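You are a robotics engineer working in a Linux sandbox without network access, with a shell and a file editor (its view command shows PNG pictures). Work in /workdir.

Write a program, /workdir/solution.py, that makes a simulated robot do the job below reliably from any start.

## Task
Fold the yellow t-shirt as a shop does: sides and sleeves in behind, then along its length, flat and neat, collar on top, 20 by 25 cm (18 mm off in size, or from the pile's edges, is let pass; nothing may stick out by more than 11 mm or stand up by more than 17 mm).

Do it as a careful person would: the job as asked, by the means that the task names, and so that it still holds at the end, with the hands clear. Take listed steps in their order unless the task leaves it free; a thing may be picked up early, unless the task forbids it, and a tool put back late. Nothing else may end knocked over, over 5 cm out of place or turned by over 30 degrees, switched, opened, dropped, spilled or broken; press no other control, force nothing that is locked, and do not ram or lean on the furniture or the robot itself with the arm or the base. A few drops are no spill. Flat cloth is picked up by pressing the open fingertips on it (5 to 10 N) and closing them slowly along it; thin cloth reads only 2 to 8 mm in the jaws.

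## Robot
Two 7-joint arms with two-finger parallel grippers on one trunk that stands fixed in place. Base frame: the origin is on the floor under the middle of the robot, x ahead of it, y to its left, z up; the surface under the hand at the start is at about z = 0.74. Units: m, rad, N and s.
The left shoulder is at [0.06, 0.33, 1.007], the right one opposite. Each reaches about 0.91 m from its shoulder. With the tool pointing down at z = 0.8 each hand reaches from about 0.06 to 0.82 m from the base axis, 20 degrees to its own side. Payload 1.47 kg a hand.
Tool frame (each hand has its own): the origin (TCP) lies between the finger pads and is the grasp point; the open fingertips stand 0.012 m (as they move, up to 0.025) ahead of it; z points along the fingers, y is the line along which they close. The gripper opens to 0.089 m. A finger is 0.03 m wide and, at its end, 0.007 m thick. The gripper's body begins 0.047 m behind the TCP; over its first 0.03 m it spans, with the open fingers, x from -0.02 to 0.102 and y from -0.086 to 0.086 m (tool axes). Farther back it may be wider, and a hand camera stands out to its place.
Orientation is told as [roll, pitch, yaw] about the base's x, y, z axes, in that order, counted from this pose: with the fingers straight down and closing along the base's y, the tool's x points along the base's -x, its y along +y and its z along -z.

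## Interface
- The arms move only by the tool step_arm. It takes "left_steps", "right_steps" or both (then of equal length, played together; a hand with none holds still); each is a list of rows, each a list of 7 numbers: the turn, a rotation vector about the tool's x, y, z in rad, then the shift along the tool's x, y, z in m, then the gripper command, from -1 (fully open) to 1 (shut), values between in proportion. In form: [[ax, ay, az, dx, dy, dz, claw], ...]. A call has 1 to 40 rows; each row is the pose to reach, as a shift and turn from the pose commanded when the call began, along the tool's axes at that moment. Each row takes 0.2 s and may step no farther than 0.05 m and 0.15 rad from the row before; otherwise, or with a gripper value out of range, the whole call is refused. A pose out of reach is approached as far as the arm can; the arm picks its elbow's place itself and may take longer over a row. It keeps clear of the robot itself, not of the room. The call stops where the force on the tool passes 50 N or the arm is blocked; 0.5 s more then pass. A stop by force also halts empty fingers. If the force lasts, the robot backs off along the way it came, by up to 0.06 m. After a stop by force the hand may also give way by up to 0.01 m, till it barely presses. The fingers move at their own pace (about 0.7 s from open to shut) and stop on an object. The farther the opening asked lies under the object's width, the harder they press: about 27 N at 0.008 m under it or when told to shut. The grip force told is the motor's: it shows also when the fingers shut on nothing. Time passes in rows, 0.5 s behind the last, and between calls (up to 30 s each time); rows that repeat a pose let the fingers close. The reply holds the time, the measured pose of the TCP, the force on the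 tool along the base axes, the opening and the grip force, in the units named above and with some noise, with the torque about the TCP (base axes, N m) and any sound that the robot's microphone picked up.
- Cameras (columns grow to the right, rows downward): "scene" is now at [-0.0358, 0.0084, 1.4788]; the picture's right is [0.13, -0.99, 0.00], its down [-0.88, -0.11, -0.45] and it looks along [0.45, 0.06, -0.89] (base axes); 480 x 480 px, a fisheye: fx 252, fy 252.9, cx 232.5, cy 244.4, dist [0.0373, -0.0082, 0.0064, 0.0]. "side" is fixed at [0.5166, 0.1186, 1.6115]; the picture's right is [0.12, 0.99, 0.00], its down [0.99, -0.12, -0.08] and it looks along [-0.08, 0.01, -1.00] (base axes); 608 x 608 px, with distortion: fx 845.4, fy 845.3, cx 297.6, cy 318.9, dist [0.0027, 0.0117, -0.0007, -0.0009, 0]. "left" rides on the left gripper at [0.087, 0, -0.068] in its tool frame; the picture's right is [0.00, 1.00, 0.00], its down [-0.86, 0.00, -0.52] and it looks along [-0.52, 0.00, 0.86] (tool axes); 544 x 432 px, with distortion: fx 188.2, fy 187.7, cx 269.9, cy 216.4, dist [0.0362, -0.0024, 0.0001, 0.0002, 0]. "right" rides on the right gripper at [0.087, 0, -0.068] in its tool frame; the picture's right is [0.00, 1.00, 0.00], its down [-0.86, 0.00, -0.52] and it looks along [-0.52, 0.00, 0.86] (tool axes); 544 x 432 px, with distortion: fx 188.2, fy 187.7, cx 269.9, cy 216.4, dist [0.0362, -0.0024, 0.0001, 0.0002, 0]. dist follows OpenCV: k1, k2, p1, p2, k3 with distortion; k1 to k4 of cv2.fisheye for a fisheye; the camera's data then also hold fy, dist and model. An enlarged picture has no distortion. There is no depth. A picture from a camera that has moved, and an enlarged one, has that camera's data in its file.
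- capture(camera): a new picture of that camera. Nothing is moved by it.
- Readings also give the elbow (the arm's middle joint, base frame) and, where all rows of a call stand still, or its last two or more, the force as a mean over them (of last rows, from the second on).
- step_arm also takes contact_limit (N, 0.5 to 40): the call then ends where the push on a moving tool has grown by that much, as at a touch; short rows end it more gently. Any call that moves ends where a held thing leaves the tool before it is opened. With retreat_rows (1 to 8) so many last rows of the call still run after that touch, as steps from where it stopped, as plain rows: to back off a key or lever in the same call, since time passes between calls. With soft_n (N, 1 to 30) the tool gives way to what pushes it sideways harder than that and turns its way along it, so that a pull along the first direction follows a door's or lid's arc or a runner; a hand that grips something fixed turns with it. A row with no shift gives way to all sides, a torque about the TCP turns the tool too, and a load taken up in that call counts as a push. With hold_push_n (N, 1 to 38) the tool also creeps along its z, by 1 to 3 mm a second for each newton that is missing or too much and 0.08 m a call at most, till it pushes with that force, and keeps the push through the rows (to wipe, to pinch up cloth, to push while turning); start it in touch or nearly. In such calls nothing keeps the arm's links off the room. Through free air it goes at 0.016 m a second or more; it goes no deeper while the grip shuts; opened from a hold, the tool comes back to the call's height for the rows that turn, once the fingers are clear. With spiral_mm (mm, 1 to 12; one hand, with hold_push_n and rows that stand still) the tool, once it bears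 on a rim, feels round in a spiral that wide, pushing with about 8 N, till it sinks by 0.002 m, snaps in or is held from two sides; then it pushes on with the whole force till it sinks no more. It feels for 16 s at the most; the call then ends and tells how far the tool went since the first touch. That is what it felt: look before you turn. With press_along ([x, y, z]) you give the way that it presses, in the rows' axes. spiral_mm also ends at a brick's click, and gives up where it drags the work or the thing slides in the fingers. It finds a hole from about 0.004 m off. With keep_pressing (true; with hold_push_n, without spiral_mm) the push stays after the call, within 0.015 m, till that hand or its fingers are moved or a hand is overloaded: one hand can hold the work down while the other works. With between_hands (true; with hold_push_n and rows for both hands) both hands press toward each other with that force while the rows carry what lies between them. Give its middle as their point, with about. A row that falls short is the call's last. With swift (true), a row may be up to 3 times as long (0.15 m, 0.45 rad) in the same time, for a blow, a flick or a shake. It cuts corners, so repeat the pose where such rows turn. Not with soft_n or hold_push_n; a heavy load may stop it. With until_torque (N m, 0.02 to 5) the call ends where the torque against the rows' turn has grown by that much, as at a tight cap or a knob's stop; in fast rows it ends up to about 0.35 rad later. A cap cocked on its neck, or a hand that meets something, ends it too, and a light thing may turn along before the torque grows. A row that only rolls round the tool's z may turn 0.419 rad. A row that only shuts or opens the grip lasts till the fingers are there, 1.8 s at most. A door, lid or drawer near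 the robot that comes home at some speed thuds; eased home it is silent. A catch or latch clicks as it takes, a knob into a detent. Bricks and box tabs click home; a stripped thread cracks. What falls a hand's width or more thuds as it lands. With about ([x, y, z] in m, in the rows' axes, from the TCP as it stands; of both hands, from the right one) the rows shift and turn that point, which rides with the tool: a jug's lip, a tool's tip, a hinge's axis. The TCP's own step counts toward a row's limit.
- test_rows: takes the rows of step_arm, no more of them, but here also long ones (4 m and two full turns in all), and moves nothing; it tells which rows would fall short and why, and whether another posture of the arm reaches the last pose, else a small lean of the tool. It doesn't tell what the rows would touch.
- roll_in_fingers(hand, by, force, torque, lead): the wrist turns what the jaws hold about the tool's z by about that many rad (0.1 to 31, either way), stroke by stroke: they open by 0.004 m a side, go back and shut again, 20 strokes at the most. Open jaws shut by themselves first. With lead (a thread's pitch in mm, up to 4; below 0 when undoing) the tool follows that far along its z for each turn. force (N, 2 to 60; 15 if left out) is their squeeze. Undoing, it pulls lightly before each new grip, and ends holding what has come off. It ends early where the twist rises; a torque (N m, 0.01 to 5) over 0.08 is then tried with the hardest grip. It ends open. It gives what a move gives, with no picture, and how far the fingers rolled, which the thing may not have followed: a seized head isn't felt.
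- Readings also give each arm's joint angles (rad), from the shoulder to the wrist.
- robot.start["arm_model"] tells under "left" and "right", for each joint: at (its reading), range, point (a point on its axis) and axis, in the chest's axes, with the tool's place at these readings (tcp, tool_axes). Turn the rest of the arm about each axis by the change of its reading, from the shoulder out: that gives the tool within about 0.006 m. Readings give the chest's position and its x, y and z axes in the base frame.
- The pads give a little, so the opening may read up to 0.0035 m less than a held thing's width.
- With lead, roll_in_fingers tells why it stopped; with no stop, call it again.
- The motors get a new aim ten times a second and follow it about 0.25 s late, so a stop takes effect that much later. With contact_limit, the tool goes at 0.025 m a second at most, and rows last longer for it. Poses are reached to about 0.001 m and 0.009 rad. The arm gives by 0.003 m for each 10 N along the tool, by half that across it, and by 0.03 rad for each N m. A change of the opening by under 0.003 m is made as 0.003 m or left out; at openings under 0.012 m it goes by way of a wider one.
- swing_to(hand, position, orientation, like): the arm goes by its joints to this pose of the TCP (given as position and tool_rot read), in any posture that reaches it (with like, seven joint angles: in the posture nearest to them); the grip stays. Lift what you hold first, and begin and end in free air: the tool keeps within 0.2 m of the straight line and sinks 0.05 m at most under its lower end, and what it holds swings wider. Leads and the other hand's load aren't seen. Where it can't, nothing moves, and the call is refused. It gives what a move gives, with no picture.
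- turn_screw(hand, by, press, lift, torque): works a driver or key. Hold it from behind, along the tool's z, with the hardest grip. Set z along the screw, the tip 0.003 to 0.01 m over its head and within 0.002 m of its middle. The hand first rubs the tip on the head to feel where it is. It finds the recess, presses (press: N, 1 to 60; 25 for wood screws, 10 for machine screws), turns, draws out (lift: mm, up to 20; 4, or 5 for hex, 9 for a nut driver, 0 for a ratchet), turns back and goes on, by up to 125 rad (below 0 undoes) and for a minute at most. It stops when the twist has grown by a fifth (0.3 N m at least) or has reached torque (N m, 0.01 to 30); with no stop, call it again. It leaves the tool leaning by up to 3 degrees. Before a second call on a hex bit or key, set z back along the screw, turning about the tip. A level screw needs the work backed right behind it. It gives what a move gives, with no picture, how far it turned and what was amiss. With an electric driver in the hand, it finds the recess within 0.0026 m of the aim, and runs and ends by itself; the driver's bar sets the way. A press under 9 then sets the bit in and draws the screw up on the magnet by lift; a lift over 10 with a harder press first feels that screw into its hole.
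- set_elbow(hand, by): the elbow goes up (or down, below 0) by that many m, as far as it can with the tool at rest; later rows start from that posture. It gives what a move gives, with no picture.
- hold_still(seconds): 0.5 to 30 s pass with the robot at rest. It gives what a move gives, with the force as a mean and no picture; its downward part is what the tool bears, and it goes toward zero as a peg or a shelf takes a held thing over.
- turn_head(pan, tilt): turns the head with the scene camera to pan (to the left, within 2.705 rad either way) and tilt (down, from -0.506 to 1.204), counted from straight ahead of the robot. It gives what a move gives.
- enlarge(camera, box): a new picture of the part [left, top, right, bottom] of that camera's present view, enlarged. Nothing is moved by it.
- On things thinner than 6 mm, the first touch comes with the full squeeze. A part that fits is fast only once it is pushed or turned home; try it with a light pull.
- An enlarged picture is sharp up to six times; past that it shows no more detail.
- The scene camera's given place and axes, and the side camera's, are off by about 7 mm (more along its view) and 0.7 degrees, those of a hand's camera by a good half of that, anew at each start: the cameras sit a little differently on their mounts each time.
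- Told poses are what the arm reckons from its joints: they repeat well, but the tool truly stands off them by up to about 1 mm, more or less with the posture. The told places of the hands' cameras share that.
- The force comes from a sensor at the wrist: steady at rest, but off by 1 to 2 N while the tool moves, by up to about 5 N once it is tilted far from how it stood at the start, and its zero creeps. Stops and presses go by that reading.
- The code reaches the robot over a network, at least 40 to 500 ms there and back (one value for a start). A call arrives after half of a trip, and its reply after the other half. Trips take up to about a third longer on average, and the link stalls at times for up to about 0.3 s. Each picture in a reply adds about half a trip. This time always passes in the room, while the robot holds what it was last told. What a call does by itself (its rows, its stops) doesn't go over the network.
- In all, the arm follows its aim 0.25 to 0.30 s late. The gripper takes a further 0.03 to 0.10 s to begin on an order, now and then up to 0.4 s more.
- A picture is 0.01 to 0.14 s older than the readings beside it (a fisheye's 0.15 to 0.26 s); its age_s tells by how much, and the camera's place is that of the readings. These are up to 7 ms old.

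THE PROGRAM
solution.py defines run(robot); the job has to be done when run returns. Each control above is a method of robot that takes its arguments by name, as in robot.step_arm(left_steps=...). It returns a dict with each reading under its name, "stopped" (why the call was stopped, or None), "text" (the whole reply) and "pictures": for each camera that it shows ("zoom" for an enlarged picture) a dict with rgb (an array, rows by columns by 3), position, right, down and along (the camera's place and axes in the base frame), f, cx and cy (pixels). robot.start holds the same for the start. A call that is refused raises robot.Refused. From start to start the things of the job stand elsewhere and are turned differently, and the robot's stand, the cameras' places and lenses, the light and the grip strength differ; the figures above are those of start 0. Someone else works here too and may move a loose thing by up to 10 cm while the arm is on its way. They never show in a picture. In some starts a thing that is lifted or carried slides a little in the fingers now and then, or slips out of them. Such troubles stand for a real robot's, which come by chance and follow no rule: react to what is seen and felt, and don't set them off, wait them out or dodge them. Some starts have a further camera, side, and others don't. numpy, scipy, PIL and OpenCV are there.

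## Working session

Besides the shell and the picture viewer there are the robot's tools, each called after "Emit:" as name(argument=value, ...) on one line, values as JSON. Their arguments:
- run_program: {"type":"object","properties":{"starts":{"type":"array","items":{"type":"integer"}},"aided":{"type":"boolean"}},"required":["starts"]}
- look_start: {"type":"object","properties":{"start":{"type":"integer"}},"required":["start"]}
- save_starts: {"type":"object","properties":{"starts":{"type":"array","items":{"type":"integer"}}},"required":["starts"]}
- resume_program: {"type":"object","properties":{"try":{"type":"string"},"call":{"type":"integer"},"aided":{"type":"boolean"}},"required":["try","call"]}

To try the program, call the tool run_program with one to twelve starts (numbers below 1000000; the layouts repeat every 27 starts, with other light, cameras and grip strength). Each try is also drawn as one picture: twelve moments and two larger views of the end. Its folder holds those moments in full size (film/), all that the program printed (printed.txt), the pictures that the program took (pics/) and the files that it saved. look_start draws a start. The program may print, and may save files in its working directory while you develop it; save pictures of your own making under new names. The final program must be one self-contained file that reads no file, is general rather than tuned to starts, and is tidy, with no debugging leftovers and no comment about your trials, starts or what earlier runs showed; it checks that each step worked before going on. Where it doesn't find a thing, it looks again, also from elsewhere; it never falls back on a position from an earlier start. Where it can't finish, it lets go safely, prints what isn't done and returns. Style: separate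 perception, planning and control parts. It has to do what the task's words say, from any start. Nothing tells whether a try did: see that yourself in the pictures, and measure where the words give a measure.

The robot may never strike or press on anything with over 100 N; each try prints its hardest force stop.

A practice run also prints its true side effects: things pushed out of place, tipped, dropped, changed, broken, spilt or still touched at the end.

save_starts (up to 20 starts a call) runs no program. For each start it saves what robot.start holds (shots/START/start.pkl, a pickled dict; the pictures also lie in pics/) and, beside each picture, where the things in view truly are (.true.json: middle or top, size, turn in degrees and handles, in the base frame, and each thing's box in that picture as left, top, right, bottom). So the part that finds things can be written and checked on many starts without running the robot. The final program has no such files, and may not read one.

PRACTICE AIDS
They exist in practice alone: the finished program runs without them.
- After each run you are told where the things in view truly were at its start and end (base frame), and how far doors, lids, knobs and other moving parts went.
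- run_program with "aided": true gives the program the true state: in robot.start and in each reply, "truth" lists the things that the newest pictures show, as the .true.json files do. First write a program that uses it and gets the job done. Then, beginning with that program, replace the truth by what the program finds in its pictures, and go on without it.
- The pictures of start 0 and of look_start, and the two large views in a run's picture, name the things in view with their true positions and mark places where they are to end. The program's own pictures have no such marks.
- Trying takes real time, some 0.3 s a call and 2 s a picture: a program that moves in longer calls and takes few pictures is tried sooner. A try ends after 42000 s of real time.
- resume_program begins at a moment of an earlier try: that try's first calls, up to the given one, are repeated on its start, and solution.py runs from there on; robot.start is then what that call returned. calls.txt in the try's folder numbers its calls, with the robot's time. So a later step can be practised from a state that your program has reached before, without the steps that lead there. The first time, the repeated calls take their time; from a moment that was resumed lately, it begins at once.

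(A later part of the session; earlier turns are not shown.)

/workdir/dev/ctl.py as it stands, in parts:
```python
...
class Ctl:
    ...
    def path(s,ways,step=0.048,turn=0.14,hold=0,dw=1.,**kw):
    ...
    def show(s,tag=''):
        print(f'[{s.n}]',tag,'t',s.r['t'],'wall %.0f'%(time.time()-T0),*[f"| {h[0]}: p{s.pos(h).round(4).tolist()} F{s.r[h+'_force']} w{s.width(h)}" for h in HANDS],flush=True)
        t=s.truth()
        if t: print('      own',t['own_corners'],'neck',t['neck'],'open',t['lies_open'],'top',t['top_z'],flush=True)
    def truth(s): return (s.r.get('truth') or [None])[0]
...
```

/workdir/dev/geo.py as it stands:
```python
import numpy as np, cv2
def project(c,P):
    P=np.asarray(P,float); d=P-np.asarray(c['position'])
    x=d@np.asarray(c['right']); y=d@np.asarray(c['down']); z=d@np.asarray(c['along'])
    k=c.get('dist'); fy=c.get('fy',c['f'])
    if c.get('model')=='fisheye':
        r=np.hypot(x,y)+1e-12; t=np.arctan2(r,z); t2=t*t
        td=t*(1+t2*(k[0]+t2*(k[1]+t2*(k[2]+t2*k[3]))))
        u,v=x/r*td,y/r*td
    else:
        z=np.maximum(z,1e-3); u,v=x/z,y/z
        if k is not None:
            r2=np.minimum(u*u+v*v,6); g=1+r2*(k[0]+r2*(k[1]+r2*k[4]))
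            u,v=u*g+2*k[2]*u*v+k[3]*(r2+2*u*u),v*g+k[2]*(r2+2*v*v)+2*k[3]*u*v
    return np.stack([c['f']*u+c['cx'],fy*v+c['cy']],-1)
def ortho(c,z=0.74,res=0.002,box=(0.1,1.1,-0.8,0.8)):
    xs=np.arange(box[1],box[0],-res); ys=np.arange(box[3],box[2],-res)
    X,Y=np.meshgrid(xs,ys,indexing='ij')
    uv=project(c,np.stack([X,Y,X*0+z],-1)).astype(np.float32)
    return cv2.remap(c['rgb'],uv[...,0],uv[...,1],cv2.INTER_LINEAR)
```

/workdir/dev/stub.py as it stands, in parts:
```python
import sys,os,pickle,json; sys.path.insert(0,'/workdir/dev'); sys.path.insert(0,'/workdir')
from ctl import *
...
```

```bash
cd /workdir; ls runs/004_start0; cat > dev/sheet.py <<'E'
import sys,glob,pickle,cv2,numpy as np
sys.path.insert(0,'/workdir/dev')
from geo import project
def tile(f,sz,marks=True):
    d=pickle.load(open(f,'rb')); p=d['pic']; im=p['rgb'][:,:,::-1]; k=sz/max(im.shape[:2]); im=cv2.resize(im,None,fx=k,fy=k,interpolation=cv2.INTER_AREA if k<1 else cv2.INTER_CUBIC)
    o=np.zeros((sz,sz,3),np.uint8); o[:im.shape[0],:im.shape[1]]=im[:sz,:sz]
    t=d.get('truth')
    if t and marks:
        for n,P in zip(('H0','H1','S2','S3','N'),t['own_corners']+[t['neck']]):
            u=(project(p,np.array(P))*k).astype(int); cv2.circle(o,tuple(map(int,u)),3,(0,0,255),-1); cv2.putText(o,n,(int(u[0])+3,int(u[1])),0,0.4,(255,255,255),1)
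    cv2.putText(o,f.split('start')[-1][:-4],(3,14),0,0.45,(0,255,0),1); return o
if __name__=='__main__':
    run=sys.argv[1]; starts=sys.argv[2].split(','); tags=sys.argv[3].split(','); sz=int(sys.argv[4]); marks=len(sys.argv)<6
    rows=[]
    for s in starts:
        rows.append(np.hstack([tile(g[0],sz,marks) if (g:=sorted(glob.glob(f'/workdir/runs/{run}_start{s}/*_{t}.pkl'))) else np.zeros((sz,sz,3),np.uint8) for t in tags]))
    cv2.imwrite('/workdir/dev/t.png',np.vstack(rows))
E
python3 dev/sheet.py 004 0,4,5,8 hungzscene,laidzscene,diagzscene,laid2zscene,sleeveszscene 380
```

```text
003_parkscene.pkl
008_hungzscene.pkl
010_laidzscene.pkl
016_diagzscene.pkl
018_laid2zscene.pkl
025_sleeveszscene.pkl
028_flatzscene.pkl
030_flatleft.pkl
031_flatzleft.pkl
032_flatside.pkl
calls.txt
film
film.png
pics
printed.txt
solution.py
```

View /workdir/dev/t.png

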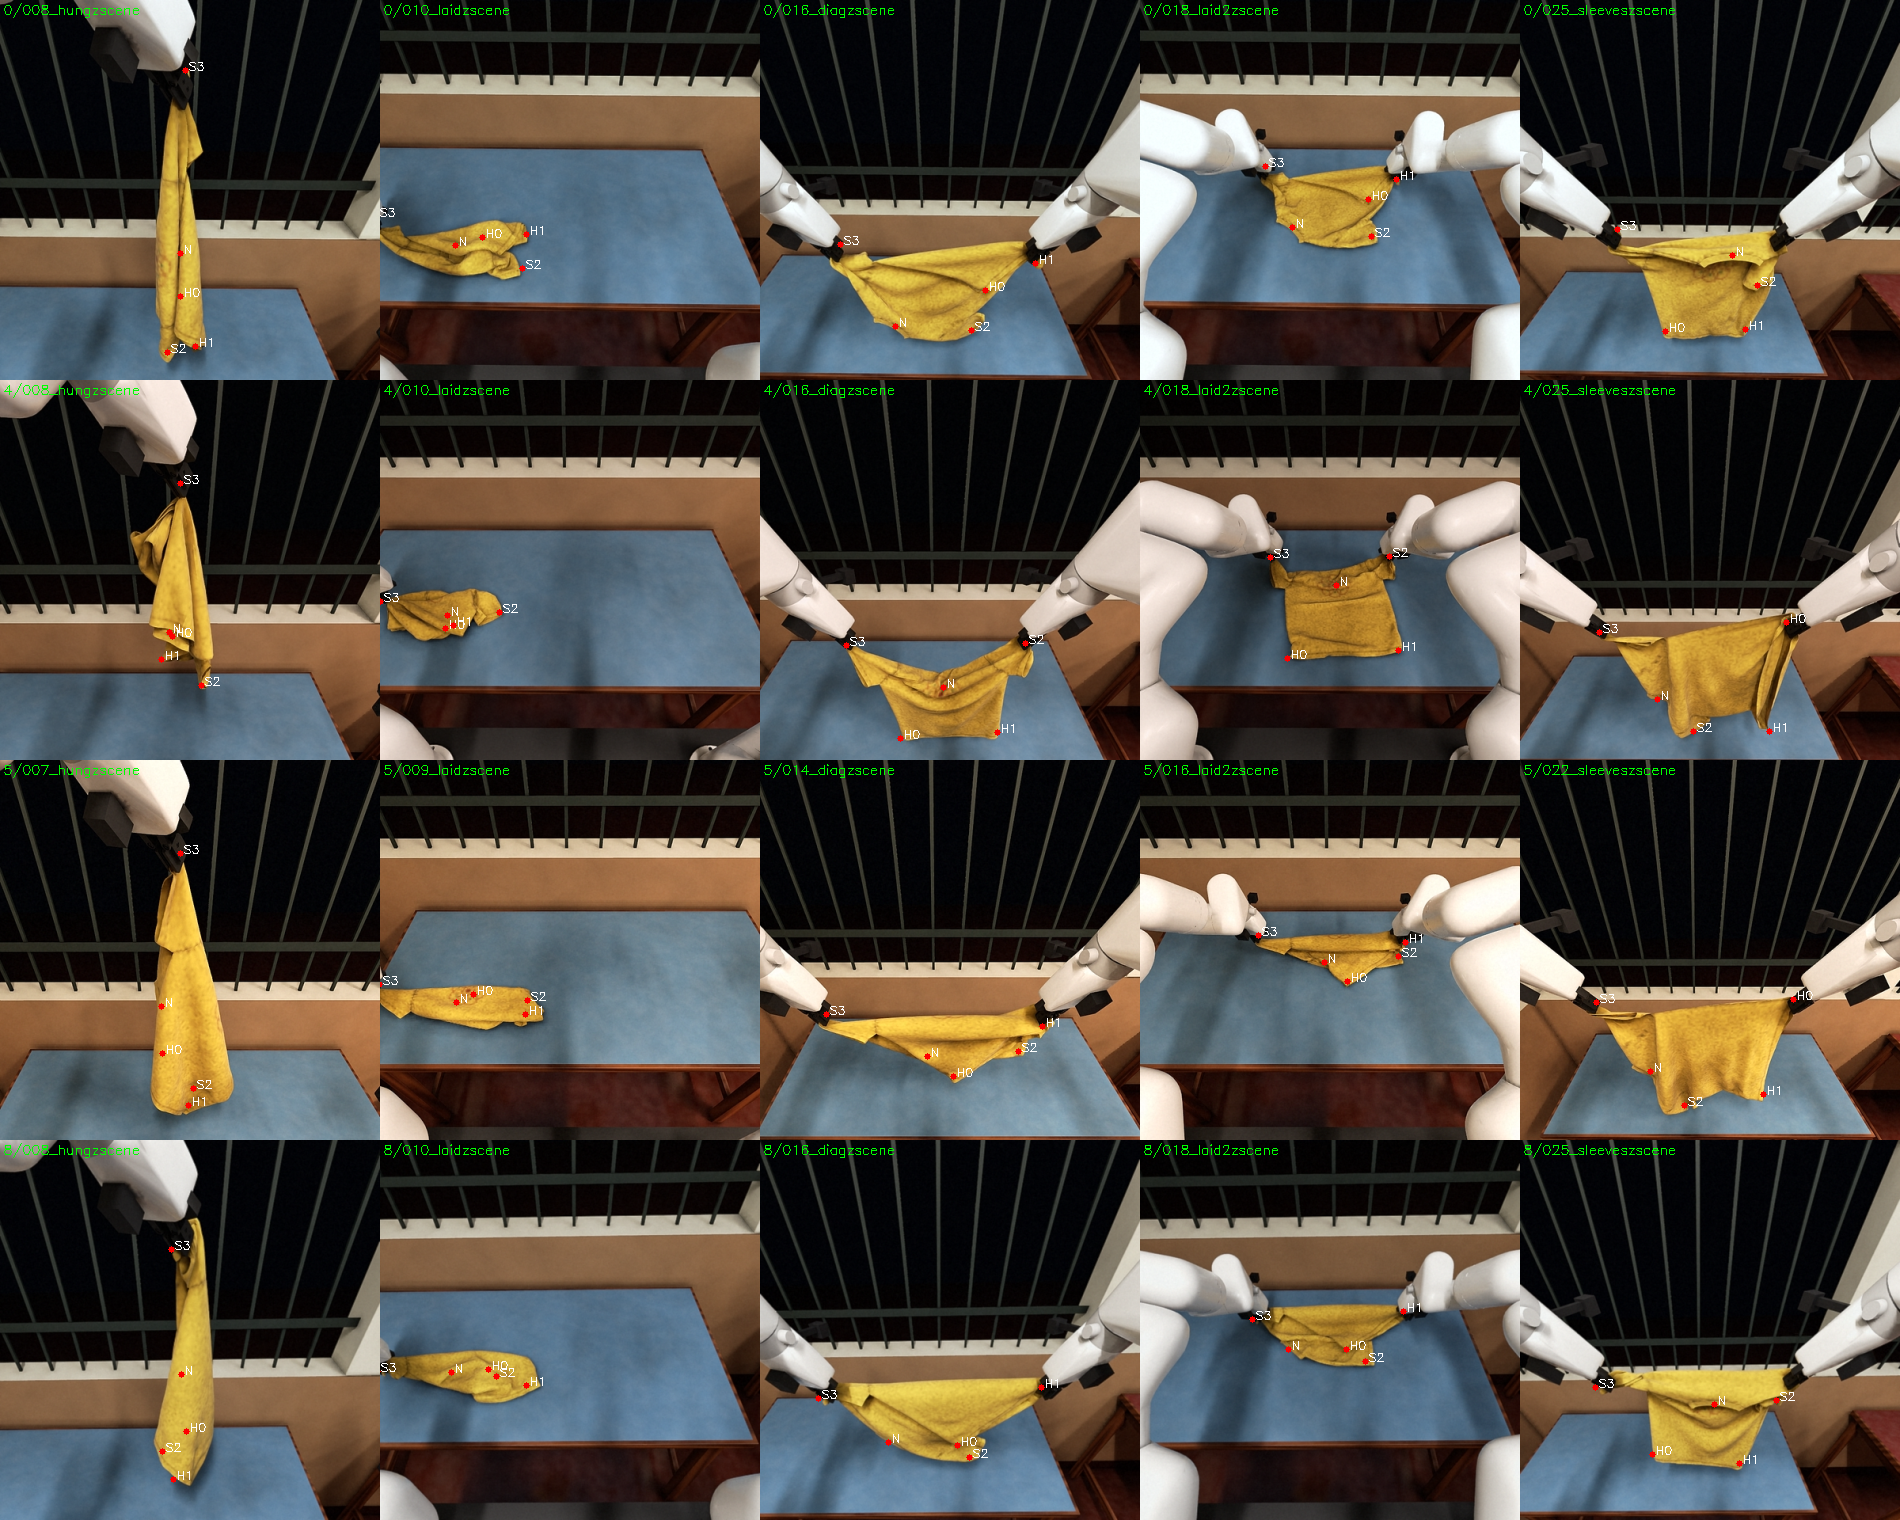

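```bash
cd /workdir; python3 - <<'E'
import sys; sys.path.insert(0,'dev')
from sheet import *
t=[tile(glob.glob(f'runs/004_start{s}/*_flatz{h}.pkl')[0],640) for s,h in ((0,'left'),(4,'left'),(5,'left'),(8,'left'),(11,'left'),(18,'left'))]
cv2.imwrite('dev/t.png',np.vstack([np.hstack(t[:3]),np.hstack(t[3:])]))
E
grep -v own runs/004_start5/printed.txt | cut -c1-170 | head -24; grep -v own runs/004_start4/printed.txt | cut -c1-170 | head -14
```

```text
began 1798666317.6444337
[0]  t 0.0 wall 0 | l: p[0.3817, 0.0879, 1.0929] F[0.0, 0.0, 0.0] w0.0888 | r: p[0.5022, -0.273, 1.0211] F[0.0, 0.0, 0.0] w0.0888
pos False 0.05
[2] parked t 6.9 wall 26 | l: p[0.4202, 0.5202, 1.0505] F[0.4, 0.2, -0.3] w0.0888 | r: p[0.4201, -0.5202, 1.0501] F[0.2, 0.1, -0.4] w0.0888
edge 0.31799999999999995
pinch left [0.537 0.01  0.771 0.103 0.    0.    0.05 ]
[4] pressed t 10.7 wall 93 | l: p[0.5384, 0.0061, 0.769] F[-0.7, -1.2, 7.9] w0.0512 | r: p[0.42, -0.5201, 1.0502] F[-0.1, 0.1, 0.1] w0.0888
[5] pinched t 18.6 wall 420 | l: p[0.5377, 0.0069, 0.7674] F[0.1, -0.6, 4.6] w0.0029 | r: p[0.42, -0.5201, 1.0501] F[0.0, 0.0, 0.0] w0.0888
[6] hung t 22.2 wall 520 | l: p[0.5006, 0.0001, 1.4402] F[0.1, -0.2, -1.2] w0.0029 | r: p[0.4202, -0.5201, 1.05] F[0.1, 0.0, -0.1] w0.0888
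[8] laid t 26.4 wall 630 | l: p[0.4989, 0.5503, 0.8596] F[-0.5, 0.1, -0.3] w0.0029 | r: p[0.4201, -0.52, 1.05] F[-0.1, 0.0, 0.0] w0.0888
tip [0.478 0.088] [ 0.12208931 -0.99251912]
pinch right [0.476 0.103 0.771 0.122 0.    0.    0.05 ]
[10] pressed t 30.6 wall 752 | l: p[0.4994, 0.5502, 0.8606] F[-0.3, -0.4, -0.4] w0.0029 | r: p[0.4769, 0.1077, 0.7689] F[-1.7, 1.6, 9.4] w0.0508
[11] pinched t 33.6 wall 881 | l: p[0.4993, 0.5501, 0.8605] F[-0.3, -0.7, -0.2] w0.0029 | r: p[0.4778, 0.1081, 0.772] F[-0.4, 1.8, 10.6] w0.0075
d 0.4512853864241563
[12] diagonal t 37.1 wall 1004 | l: p[0.3974, 0.2251, 1.1998] F[-0.2, 0.1, -0.2] w0.0029 | r: p[0.3975, -0.2261, 1.2004] F[0.0, 0.5, -0.2] w0.0072
   resync left [-0.0004 -0.017  -0.0003] 0.003
   resync right [0.     0.0181 0.    ] 0.004
   TEXT ["stopped in row 7 (right hand): the force on the tool changed by as much as was asked; the commanded pose now lies on the row's line, as far along as the tool go
   STOPPED stopped in row 7 (right hand): the force on the tool changed by as much as was asked; the commanded pose now lies on the row's line, as far along as the tool g
[13] stretched t 39.0 wall 1062 | l: p[0.3976, 0.2486, 1.1997] F[-0.1, -2.6, -0.3] w0.0036 | r: p[0.398, -0.2475, 1.2] F[0.2, 2.9, -0.5] w0.0072
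[15] laid2 t 42.1 wall 1166 | l: p[0.7282, 0.2469, 0.8407] F[-0.1, -2.1, -0.6] w0.0036 | r: p[0.7272, -0.2477, 0.8391] F[0.2, 3.0, -0.2] w0.0072
tip [ 0.574 -0.048] [-0.99013447  0.14012044]
[17] let go t 43.8 wall 1221 | l: p[0.7276, 0.2479, 0.8397] F[-0.2, 0.1, 0.2] w0.0029 | r: p[0.7273, -0.2496, 0.8892] F[-0.1, -0.1, -0.2] w0.0501
began 1798666277.0929916
[0]  t 0.0 wall 0 | l: p[0.4743, 0.2457, 1.0161] F[0.0, 0.0, 0.0] w0.0889 | r: p[0.4388, -0.1483, 1.0148] F[0.0, 0.0, 0.0] w0.0889
push False 0.07
[2] parked t 7.2 wall 25 | l: p[0.42, 0.5211, 1.0503] F[-0.2, -0.1, -0.4] w0.0889 | r: p[0.4201, -0.52, 1.0507] F[0.3, 0.1, -0.3] w0.0889
edge 0.2899999999999999
pinch left [ 0.499  0.224  0.766 -0.124  0.    -0.     0.07 ]
[4] over t 11.1 wall 92 | l: p[0.5, 0.2229, 0.7691] F[-0.3, -0.5, 4.8] w0.0695 | r: p[0.4197, -0.5201, 1.0506] F[0.3, -0.2, 0.2] w0.0889
   resync left [ 0.0011 -0.0016  0.0016] 0.009
[5] pressed t 12.7 wall 210 | l: p[0.5003, 0.2225, 0.768] F[-0.7, -1.3, 6.5] w0.0695 | r: p[0.4196, -0.5202, 1.0506] F[-0.1, -0.3, 0.1] w0.0889
   resync left [0.0009 0.     0.006 ] 0.009
[6] pinched t 15.9 wall 376 | l: p[0.5012, 0.2225, 0.774] F[0.7, -0.5, 6.5] w0.0024 | r: p[0.4196, -0.5202, 1.0506] F[0.0, -0.1, 0.0] w0.0889
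[7] hung t 20.8 wall 510 | l: p[0.5006, 0.0015, 1.4359] F[0.0, -0.2, -0.6] w0.002 | r: p[0.4196, -0.5199, 1.0507] F[-0.2, -0.4, -0.3] w0.0889
[9] laid t 25.6 wall 630 | l: p[0.4978, 0.5522, 0.8553] F[-0.1, -0.1, 0.0] w0.0015 | r: p[0.4196, -0.5199, 1.0507] F[-0.1, -0.2, 0.0] w0.0889
tip [0.522 0.224] [-0.177679  -0.9840885]
```

View /workdir/dev/t.png

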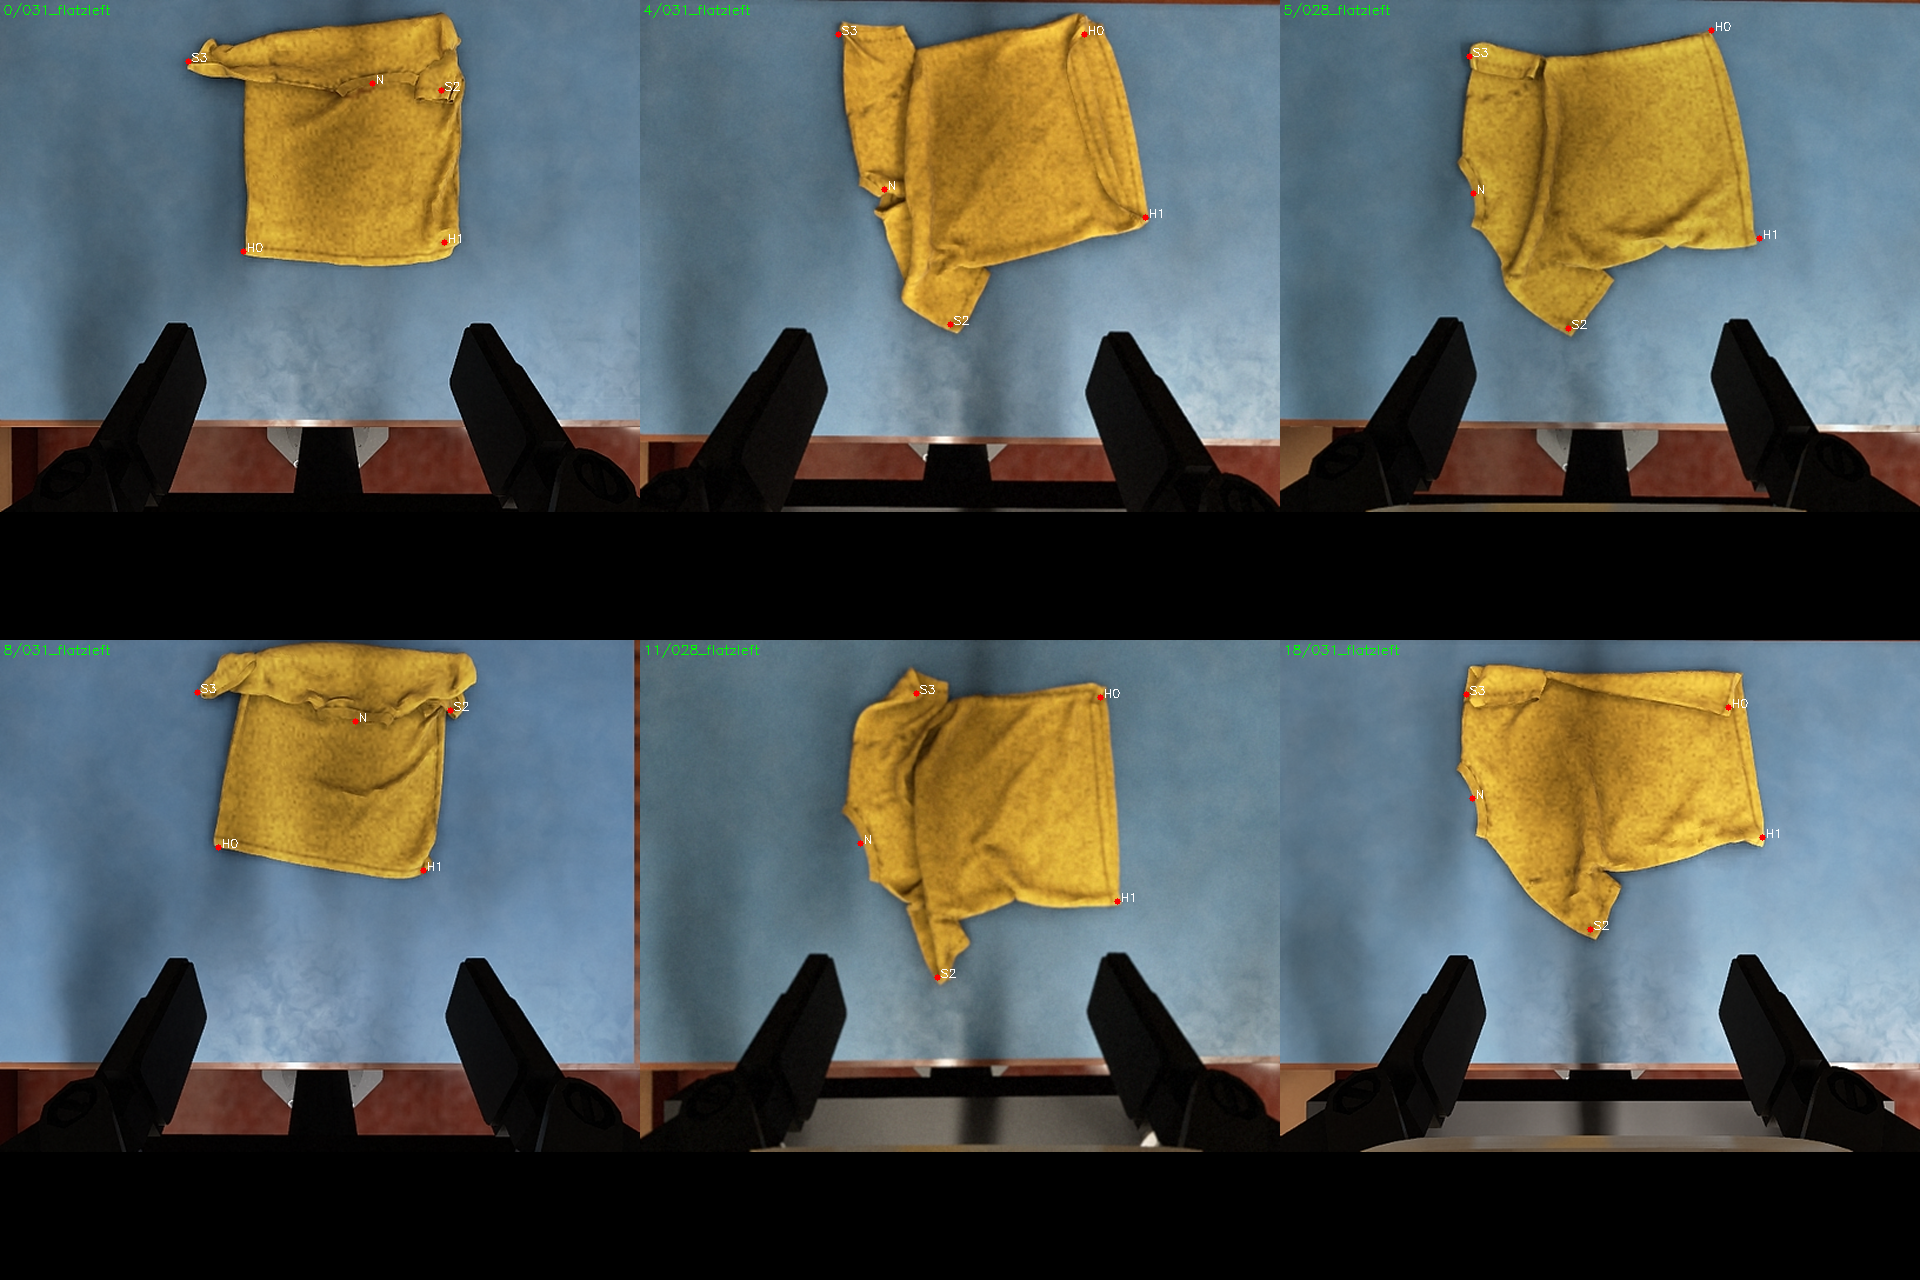

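```bash
cd /workdir; python3 - <<'E'
import sys; sys.path.insert(0,'dev')
from sheet import *
from geo import ortho
t=[]
for s in (4,5,11,18):
    d=pickle.load(open(glob.glob(f'runs/004_start{s}/*_flatzleft.pkl')[0],'rb')); c=d['truth']['centre']
    x0,y0=round(c[0]-0.02,1),round(c[1],1)
    box=(x0-0.35,x0+0.35,y0-0.35,y0+0.35); r=0.0008
    im=ortho(d['pic'],0.744,r,box)[:875,:875,::-1].copy()
    for k in range(0,15): 
        v=int(k*0.05/r); cv2.line(im,(v,0),(v,8),(0,0,0),1); cv2.line(im,(0,v),(8,v),(0,0,0),1)
    for n,P in zip(('H0','H1','S2','S3','N'),d['truth']['own_corners']+[d['truth']['neck']]):
        u=(int((box[3]-P[1])/r),int((box[1]-P[0])/r)); cv2.circle(im,u,3,(0,0,255),-1); cv2.putText(im,n,(u[0]+3,u[1]),0,0.5,(255,255,255),1)
    t.append(im)
cv2.imwrite('dev/t.png',np.vstack([np.hstack(t[:2]),np.hstack(t[2:])]))
E
```

```text
(no output)
```

View /workdir/dev/t.png

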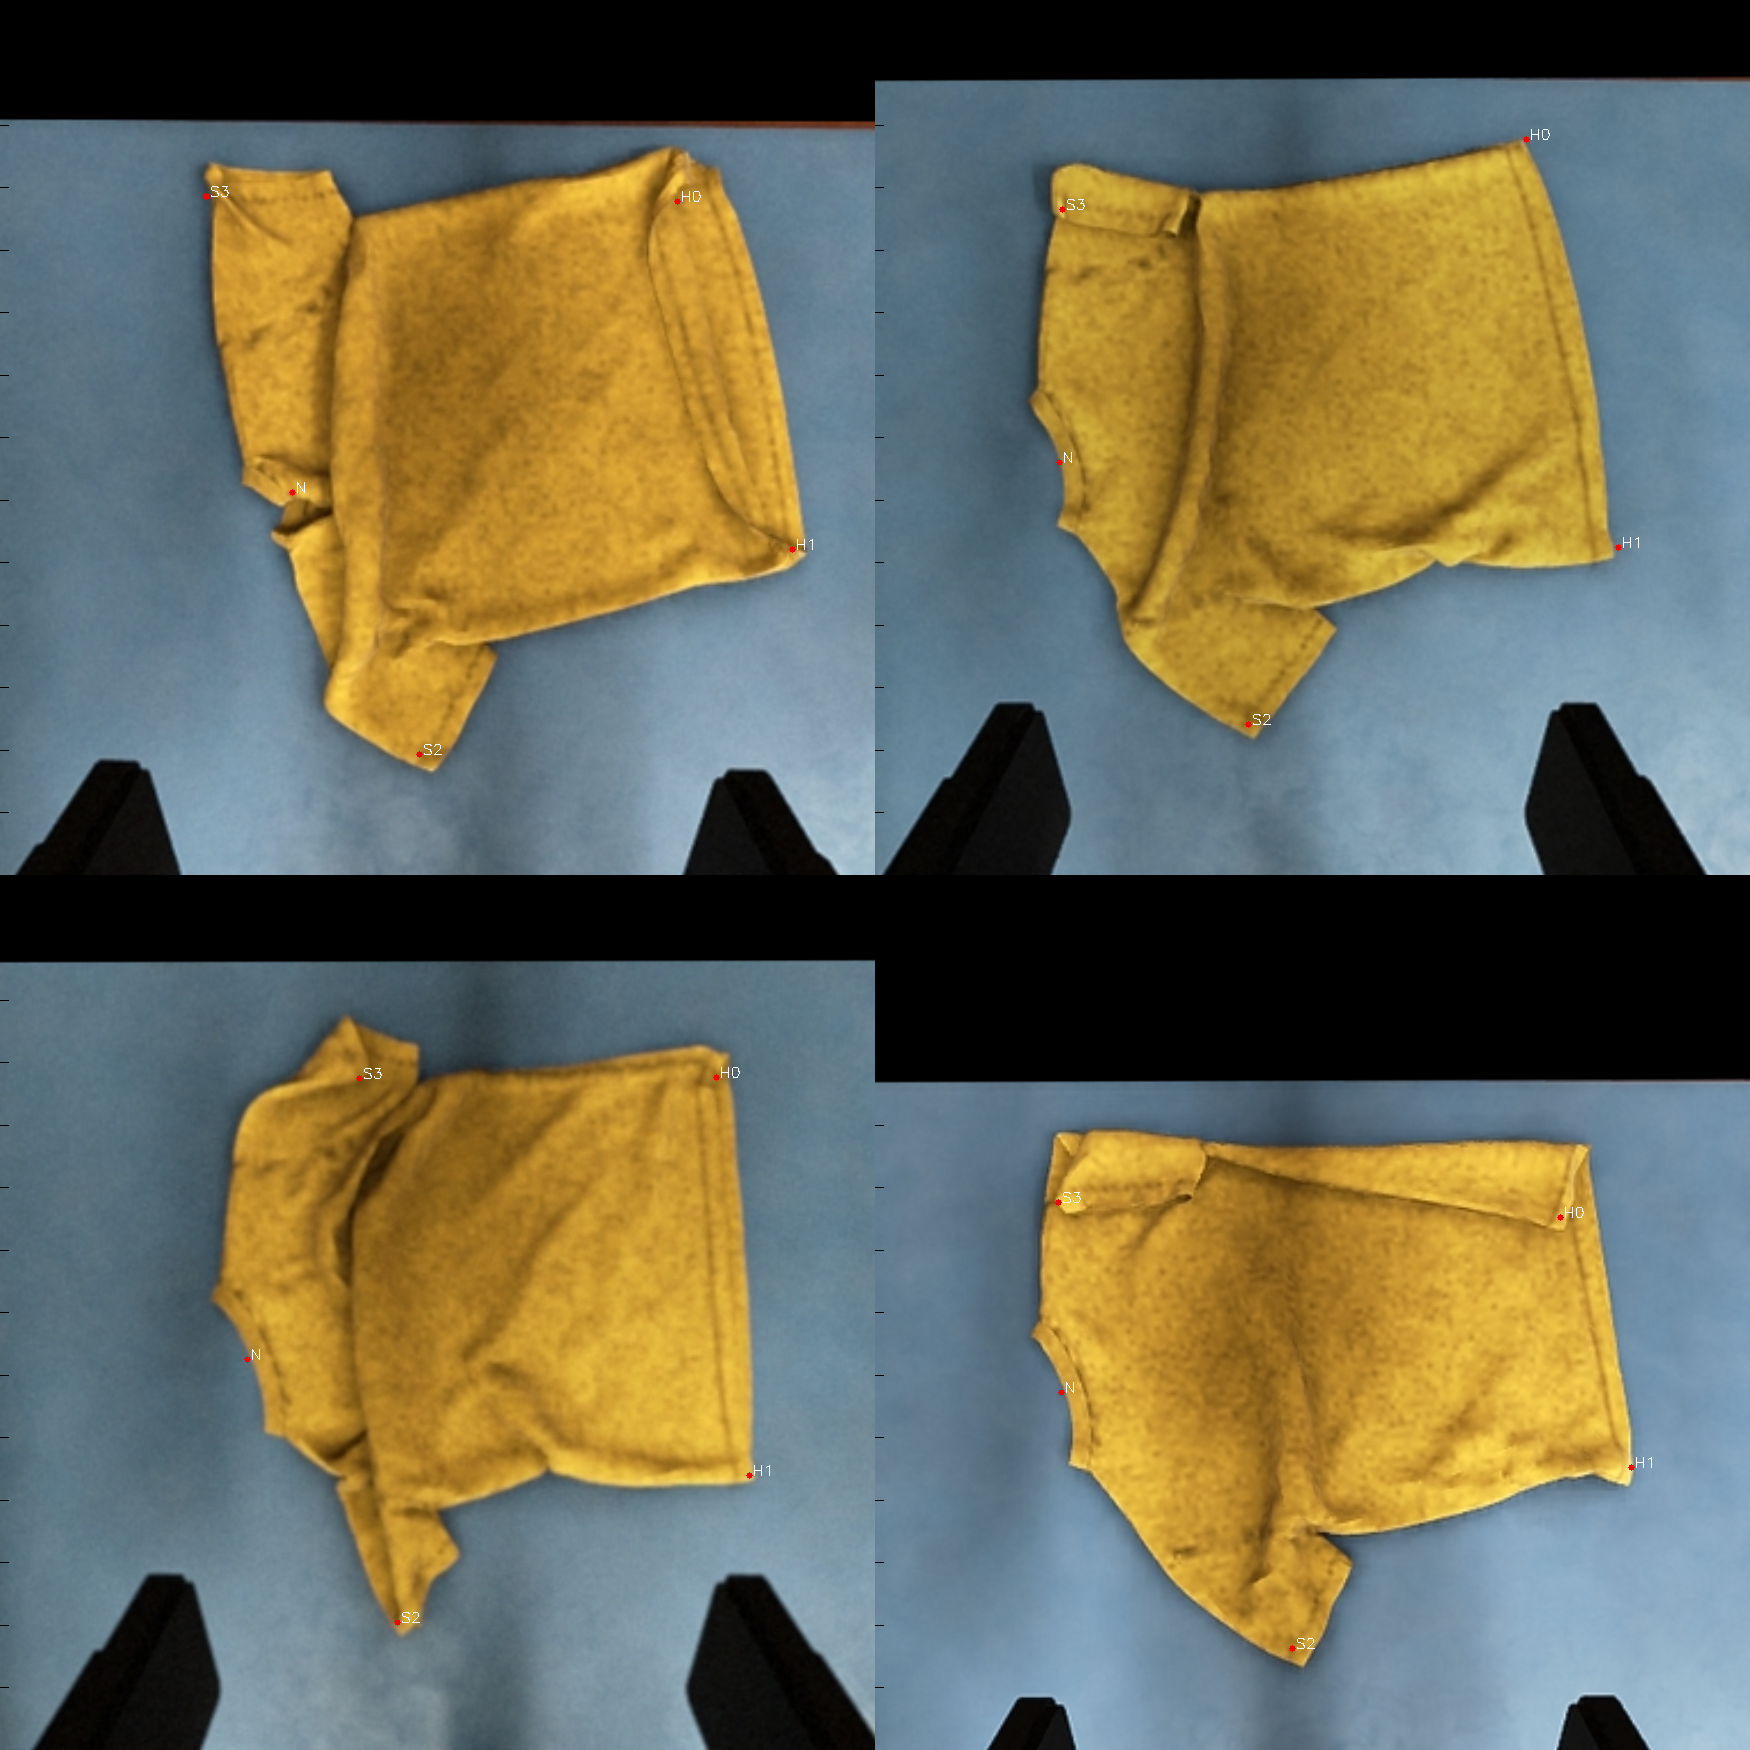

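```bash
cd /workdir; python3 - <<'E'
import sys; sys.path.insert(0,'dev')
from sheet import *
t=[]
for f in ('4/016_diagzscene','4/018_laid2zscene','0/025_sleeveszscene','5/009_laidzscene','0/032_flatside','8/025_sleeveszscene'):
    d=pickle.load(open(f'runs/004_start{f}.pkl','rb')); u=project(d['pic'],np.array(d['truth']['neck'])).astype(int); im=cv2.copyMakeBorder(d['pic']['rgb'][:,:,::-1],100,100,100,100,0)
    t.append(cv2.resize(im[u[1]+30:u[1]+190,u[0]+20:u[0]+180],(520,520),interpolation=cv2.INTER_CUBIC))
cv2.imwrite('dev/t.png',np.vstack([np.hstack(t[:3]),np.hstack(t[3:])]))
for i in range(27):
    s=pickle.load(open(f'shots/{i}/start.pkl','rb')); print(i,s['left_joint angles'],s['right_joint angles'])
E
```

```text
0 [1.133, -0.499, -1.016, 2.159, -0.438, 1.29, -2.834] [0.49, -0.03, 0.072, 1.96, 0.002, 1.211, -2.581]
1 [1.429, -0.726, -0.831, 2.194, -0.515, 1.496, -2.358] [0.805, -0.264, -0.14, 1.972, -0.037, 1.431, -2.466]
2 [1.054, -0.349, -0.365, 1.976, -0.124, 1.496, -2.423] [1.45, -0.475, -0.843, 2.032, -0.353, 1.447, -2.431]
3 [1.171, -0.761, -0.63, 2.121, -0.421, 1.669, -2.499] [0.759, -0.239, -0.089, 1.923, -0.023, 1.459, -2.468]
4 [1.541, -0.52, -1.114, 2.072, -0.475, 1.344, -2.541] [1.454, -0.326, -0.892, 2.101, -0.265, 1.258, -2.47]
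5 [0.86, -0.258, -0.183, 1.944, -0.047, 1.452, -2.452] [1.422, -0.311, -1.155, 1.995, -0.297, 1.288, -2.772]
6 [1.468, -0.716, -0.796, 2.054, -0.49, 1.625, -2.36] [0.764, -0.243, -0.094, 1.965, -0.021, 1.415, -2.464]
7 [-1.321, -0.436, 0.759, 2.152, 0.305, 1.328, 2.456] [0.506, 0.164, 0.213, 1.55, -0.035, 1.428, -2.419]
8 [0.822, -0.571, -0.578, 2.279, -0.305, 1.367, -2.758] [0.48, 0.075, 0.157, 1.864, -0.012, 1.204, -2.499]
9 [0.698, -0.206, -0.019, 1.908, -0.003, 1.44, -2.463] [-1.056, -0.429, 0.81, 2.016, 0.307, 1.438, 2.806]
10 [0.459, 0.113, 0.213, 1.515, -0.024, 1.515, -2.47] [-1.368, -0.379, 0.937, 2.051, 0.311, 1.332, 2.601]
11 [1.056, -0.513, -0.567, 2.03, -0.267, 1.557, -2.588] [0.646, -0.213, 0.026, 1.991, 0.005, 1.361, -2.471]
12 [1.197, -0.874, -0.625, 2.149, -0.473, 1.742, -2.464] [0.66, -0.192, 0.026, 1.997, 0.005, 1.337, -2.457]
13 [1.477, -0.646, -0.827, 2.063, -0.463, 1.555, -2.37] [0.536, -0.105, -0.017, 1.944, -0.002, 1.302, -2.623]
14 [-0.925, -0.581, 0.621, 2.18, 0.328, 1.459, 2.716] [0.272, 0.236, 0.412, 1.513, -0.096, 1.41, -2.45]
15 [1.068, -0.431, -0.393, 2.054, -0.161, 1.489, -2.423] [1.496, -0.394, -0.888, 2.011, -0.309, 1.395, -2.438]
16 [0.805, -0.583, -0.424, 2.11, -0.229, 1.573, -2.698] [0.529, -0.07, 0.002, 2.016, 0.0, 1.196, -2.609]
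17 [0.663, -0.337, -0.253, 2.035, -0.084, 1.433, -2.709] [1.435, -0.499, -0.831, 2.042, -0.365, 1.457, -2.429]
18 [0.696, -0.23, -0.028, 1.969, -0.007, 1.403, -2.473] [1.29, -0.768, -0.681, 2.087, -0.457, 1.686, -2.436]
19 [0.689, -0.216, -0.237, 2.161, -0.054, 1.19, -2.663] [1.389, -0.574, -0.85, 2.218, -0.429, 1.349, -2.416]
20 [1.433, -0.902, -0.738, 2.135, -0.567, 1.73, -2.323] [0.805, -0.274, -0.143, 1.969, -0.038, 1.442, -2.468]
21 [1.073, -0.497, -0.414, 2.128, -0.194, 1.477, -2.416] [0.845, -0.316, -0.195, 2.066, -0.061, 1.384, -2.47]
22 [0.813, -0.541, -0.421, 2.087, -0.213, 1.557, -2.691] [0.672, -0.103, 0.066, 1.869, 0.007, 1.377, -2.405]
23 [1.049, -0.557, -0.565, 2.056, -0.286, 1.573, -2.585] [1.124, -0.508, -0.442, 2.089, -0.211, 1.518, -2.4]
24 [-1.154, -0.487, 0.726, 1.962, 0.319, 1.553, 2.646] [0.503, 0.175, 0.223, 1.656, -0.04, 1.316, -2.409]
25 [0.695, -0.188, -0.227, 2.136, -0.045, 1.189, -2.653] [1.1, -0.548, -0.435, 2.133, -0.22, 1.518, -2.407]
26 [-0.494, -0.284, 0.096, 2.136, 0.028, 1.288, 2.731] [0.478, 0.119, 0.202, 1.567, -0.023, 1.459, -2.459]
```

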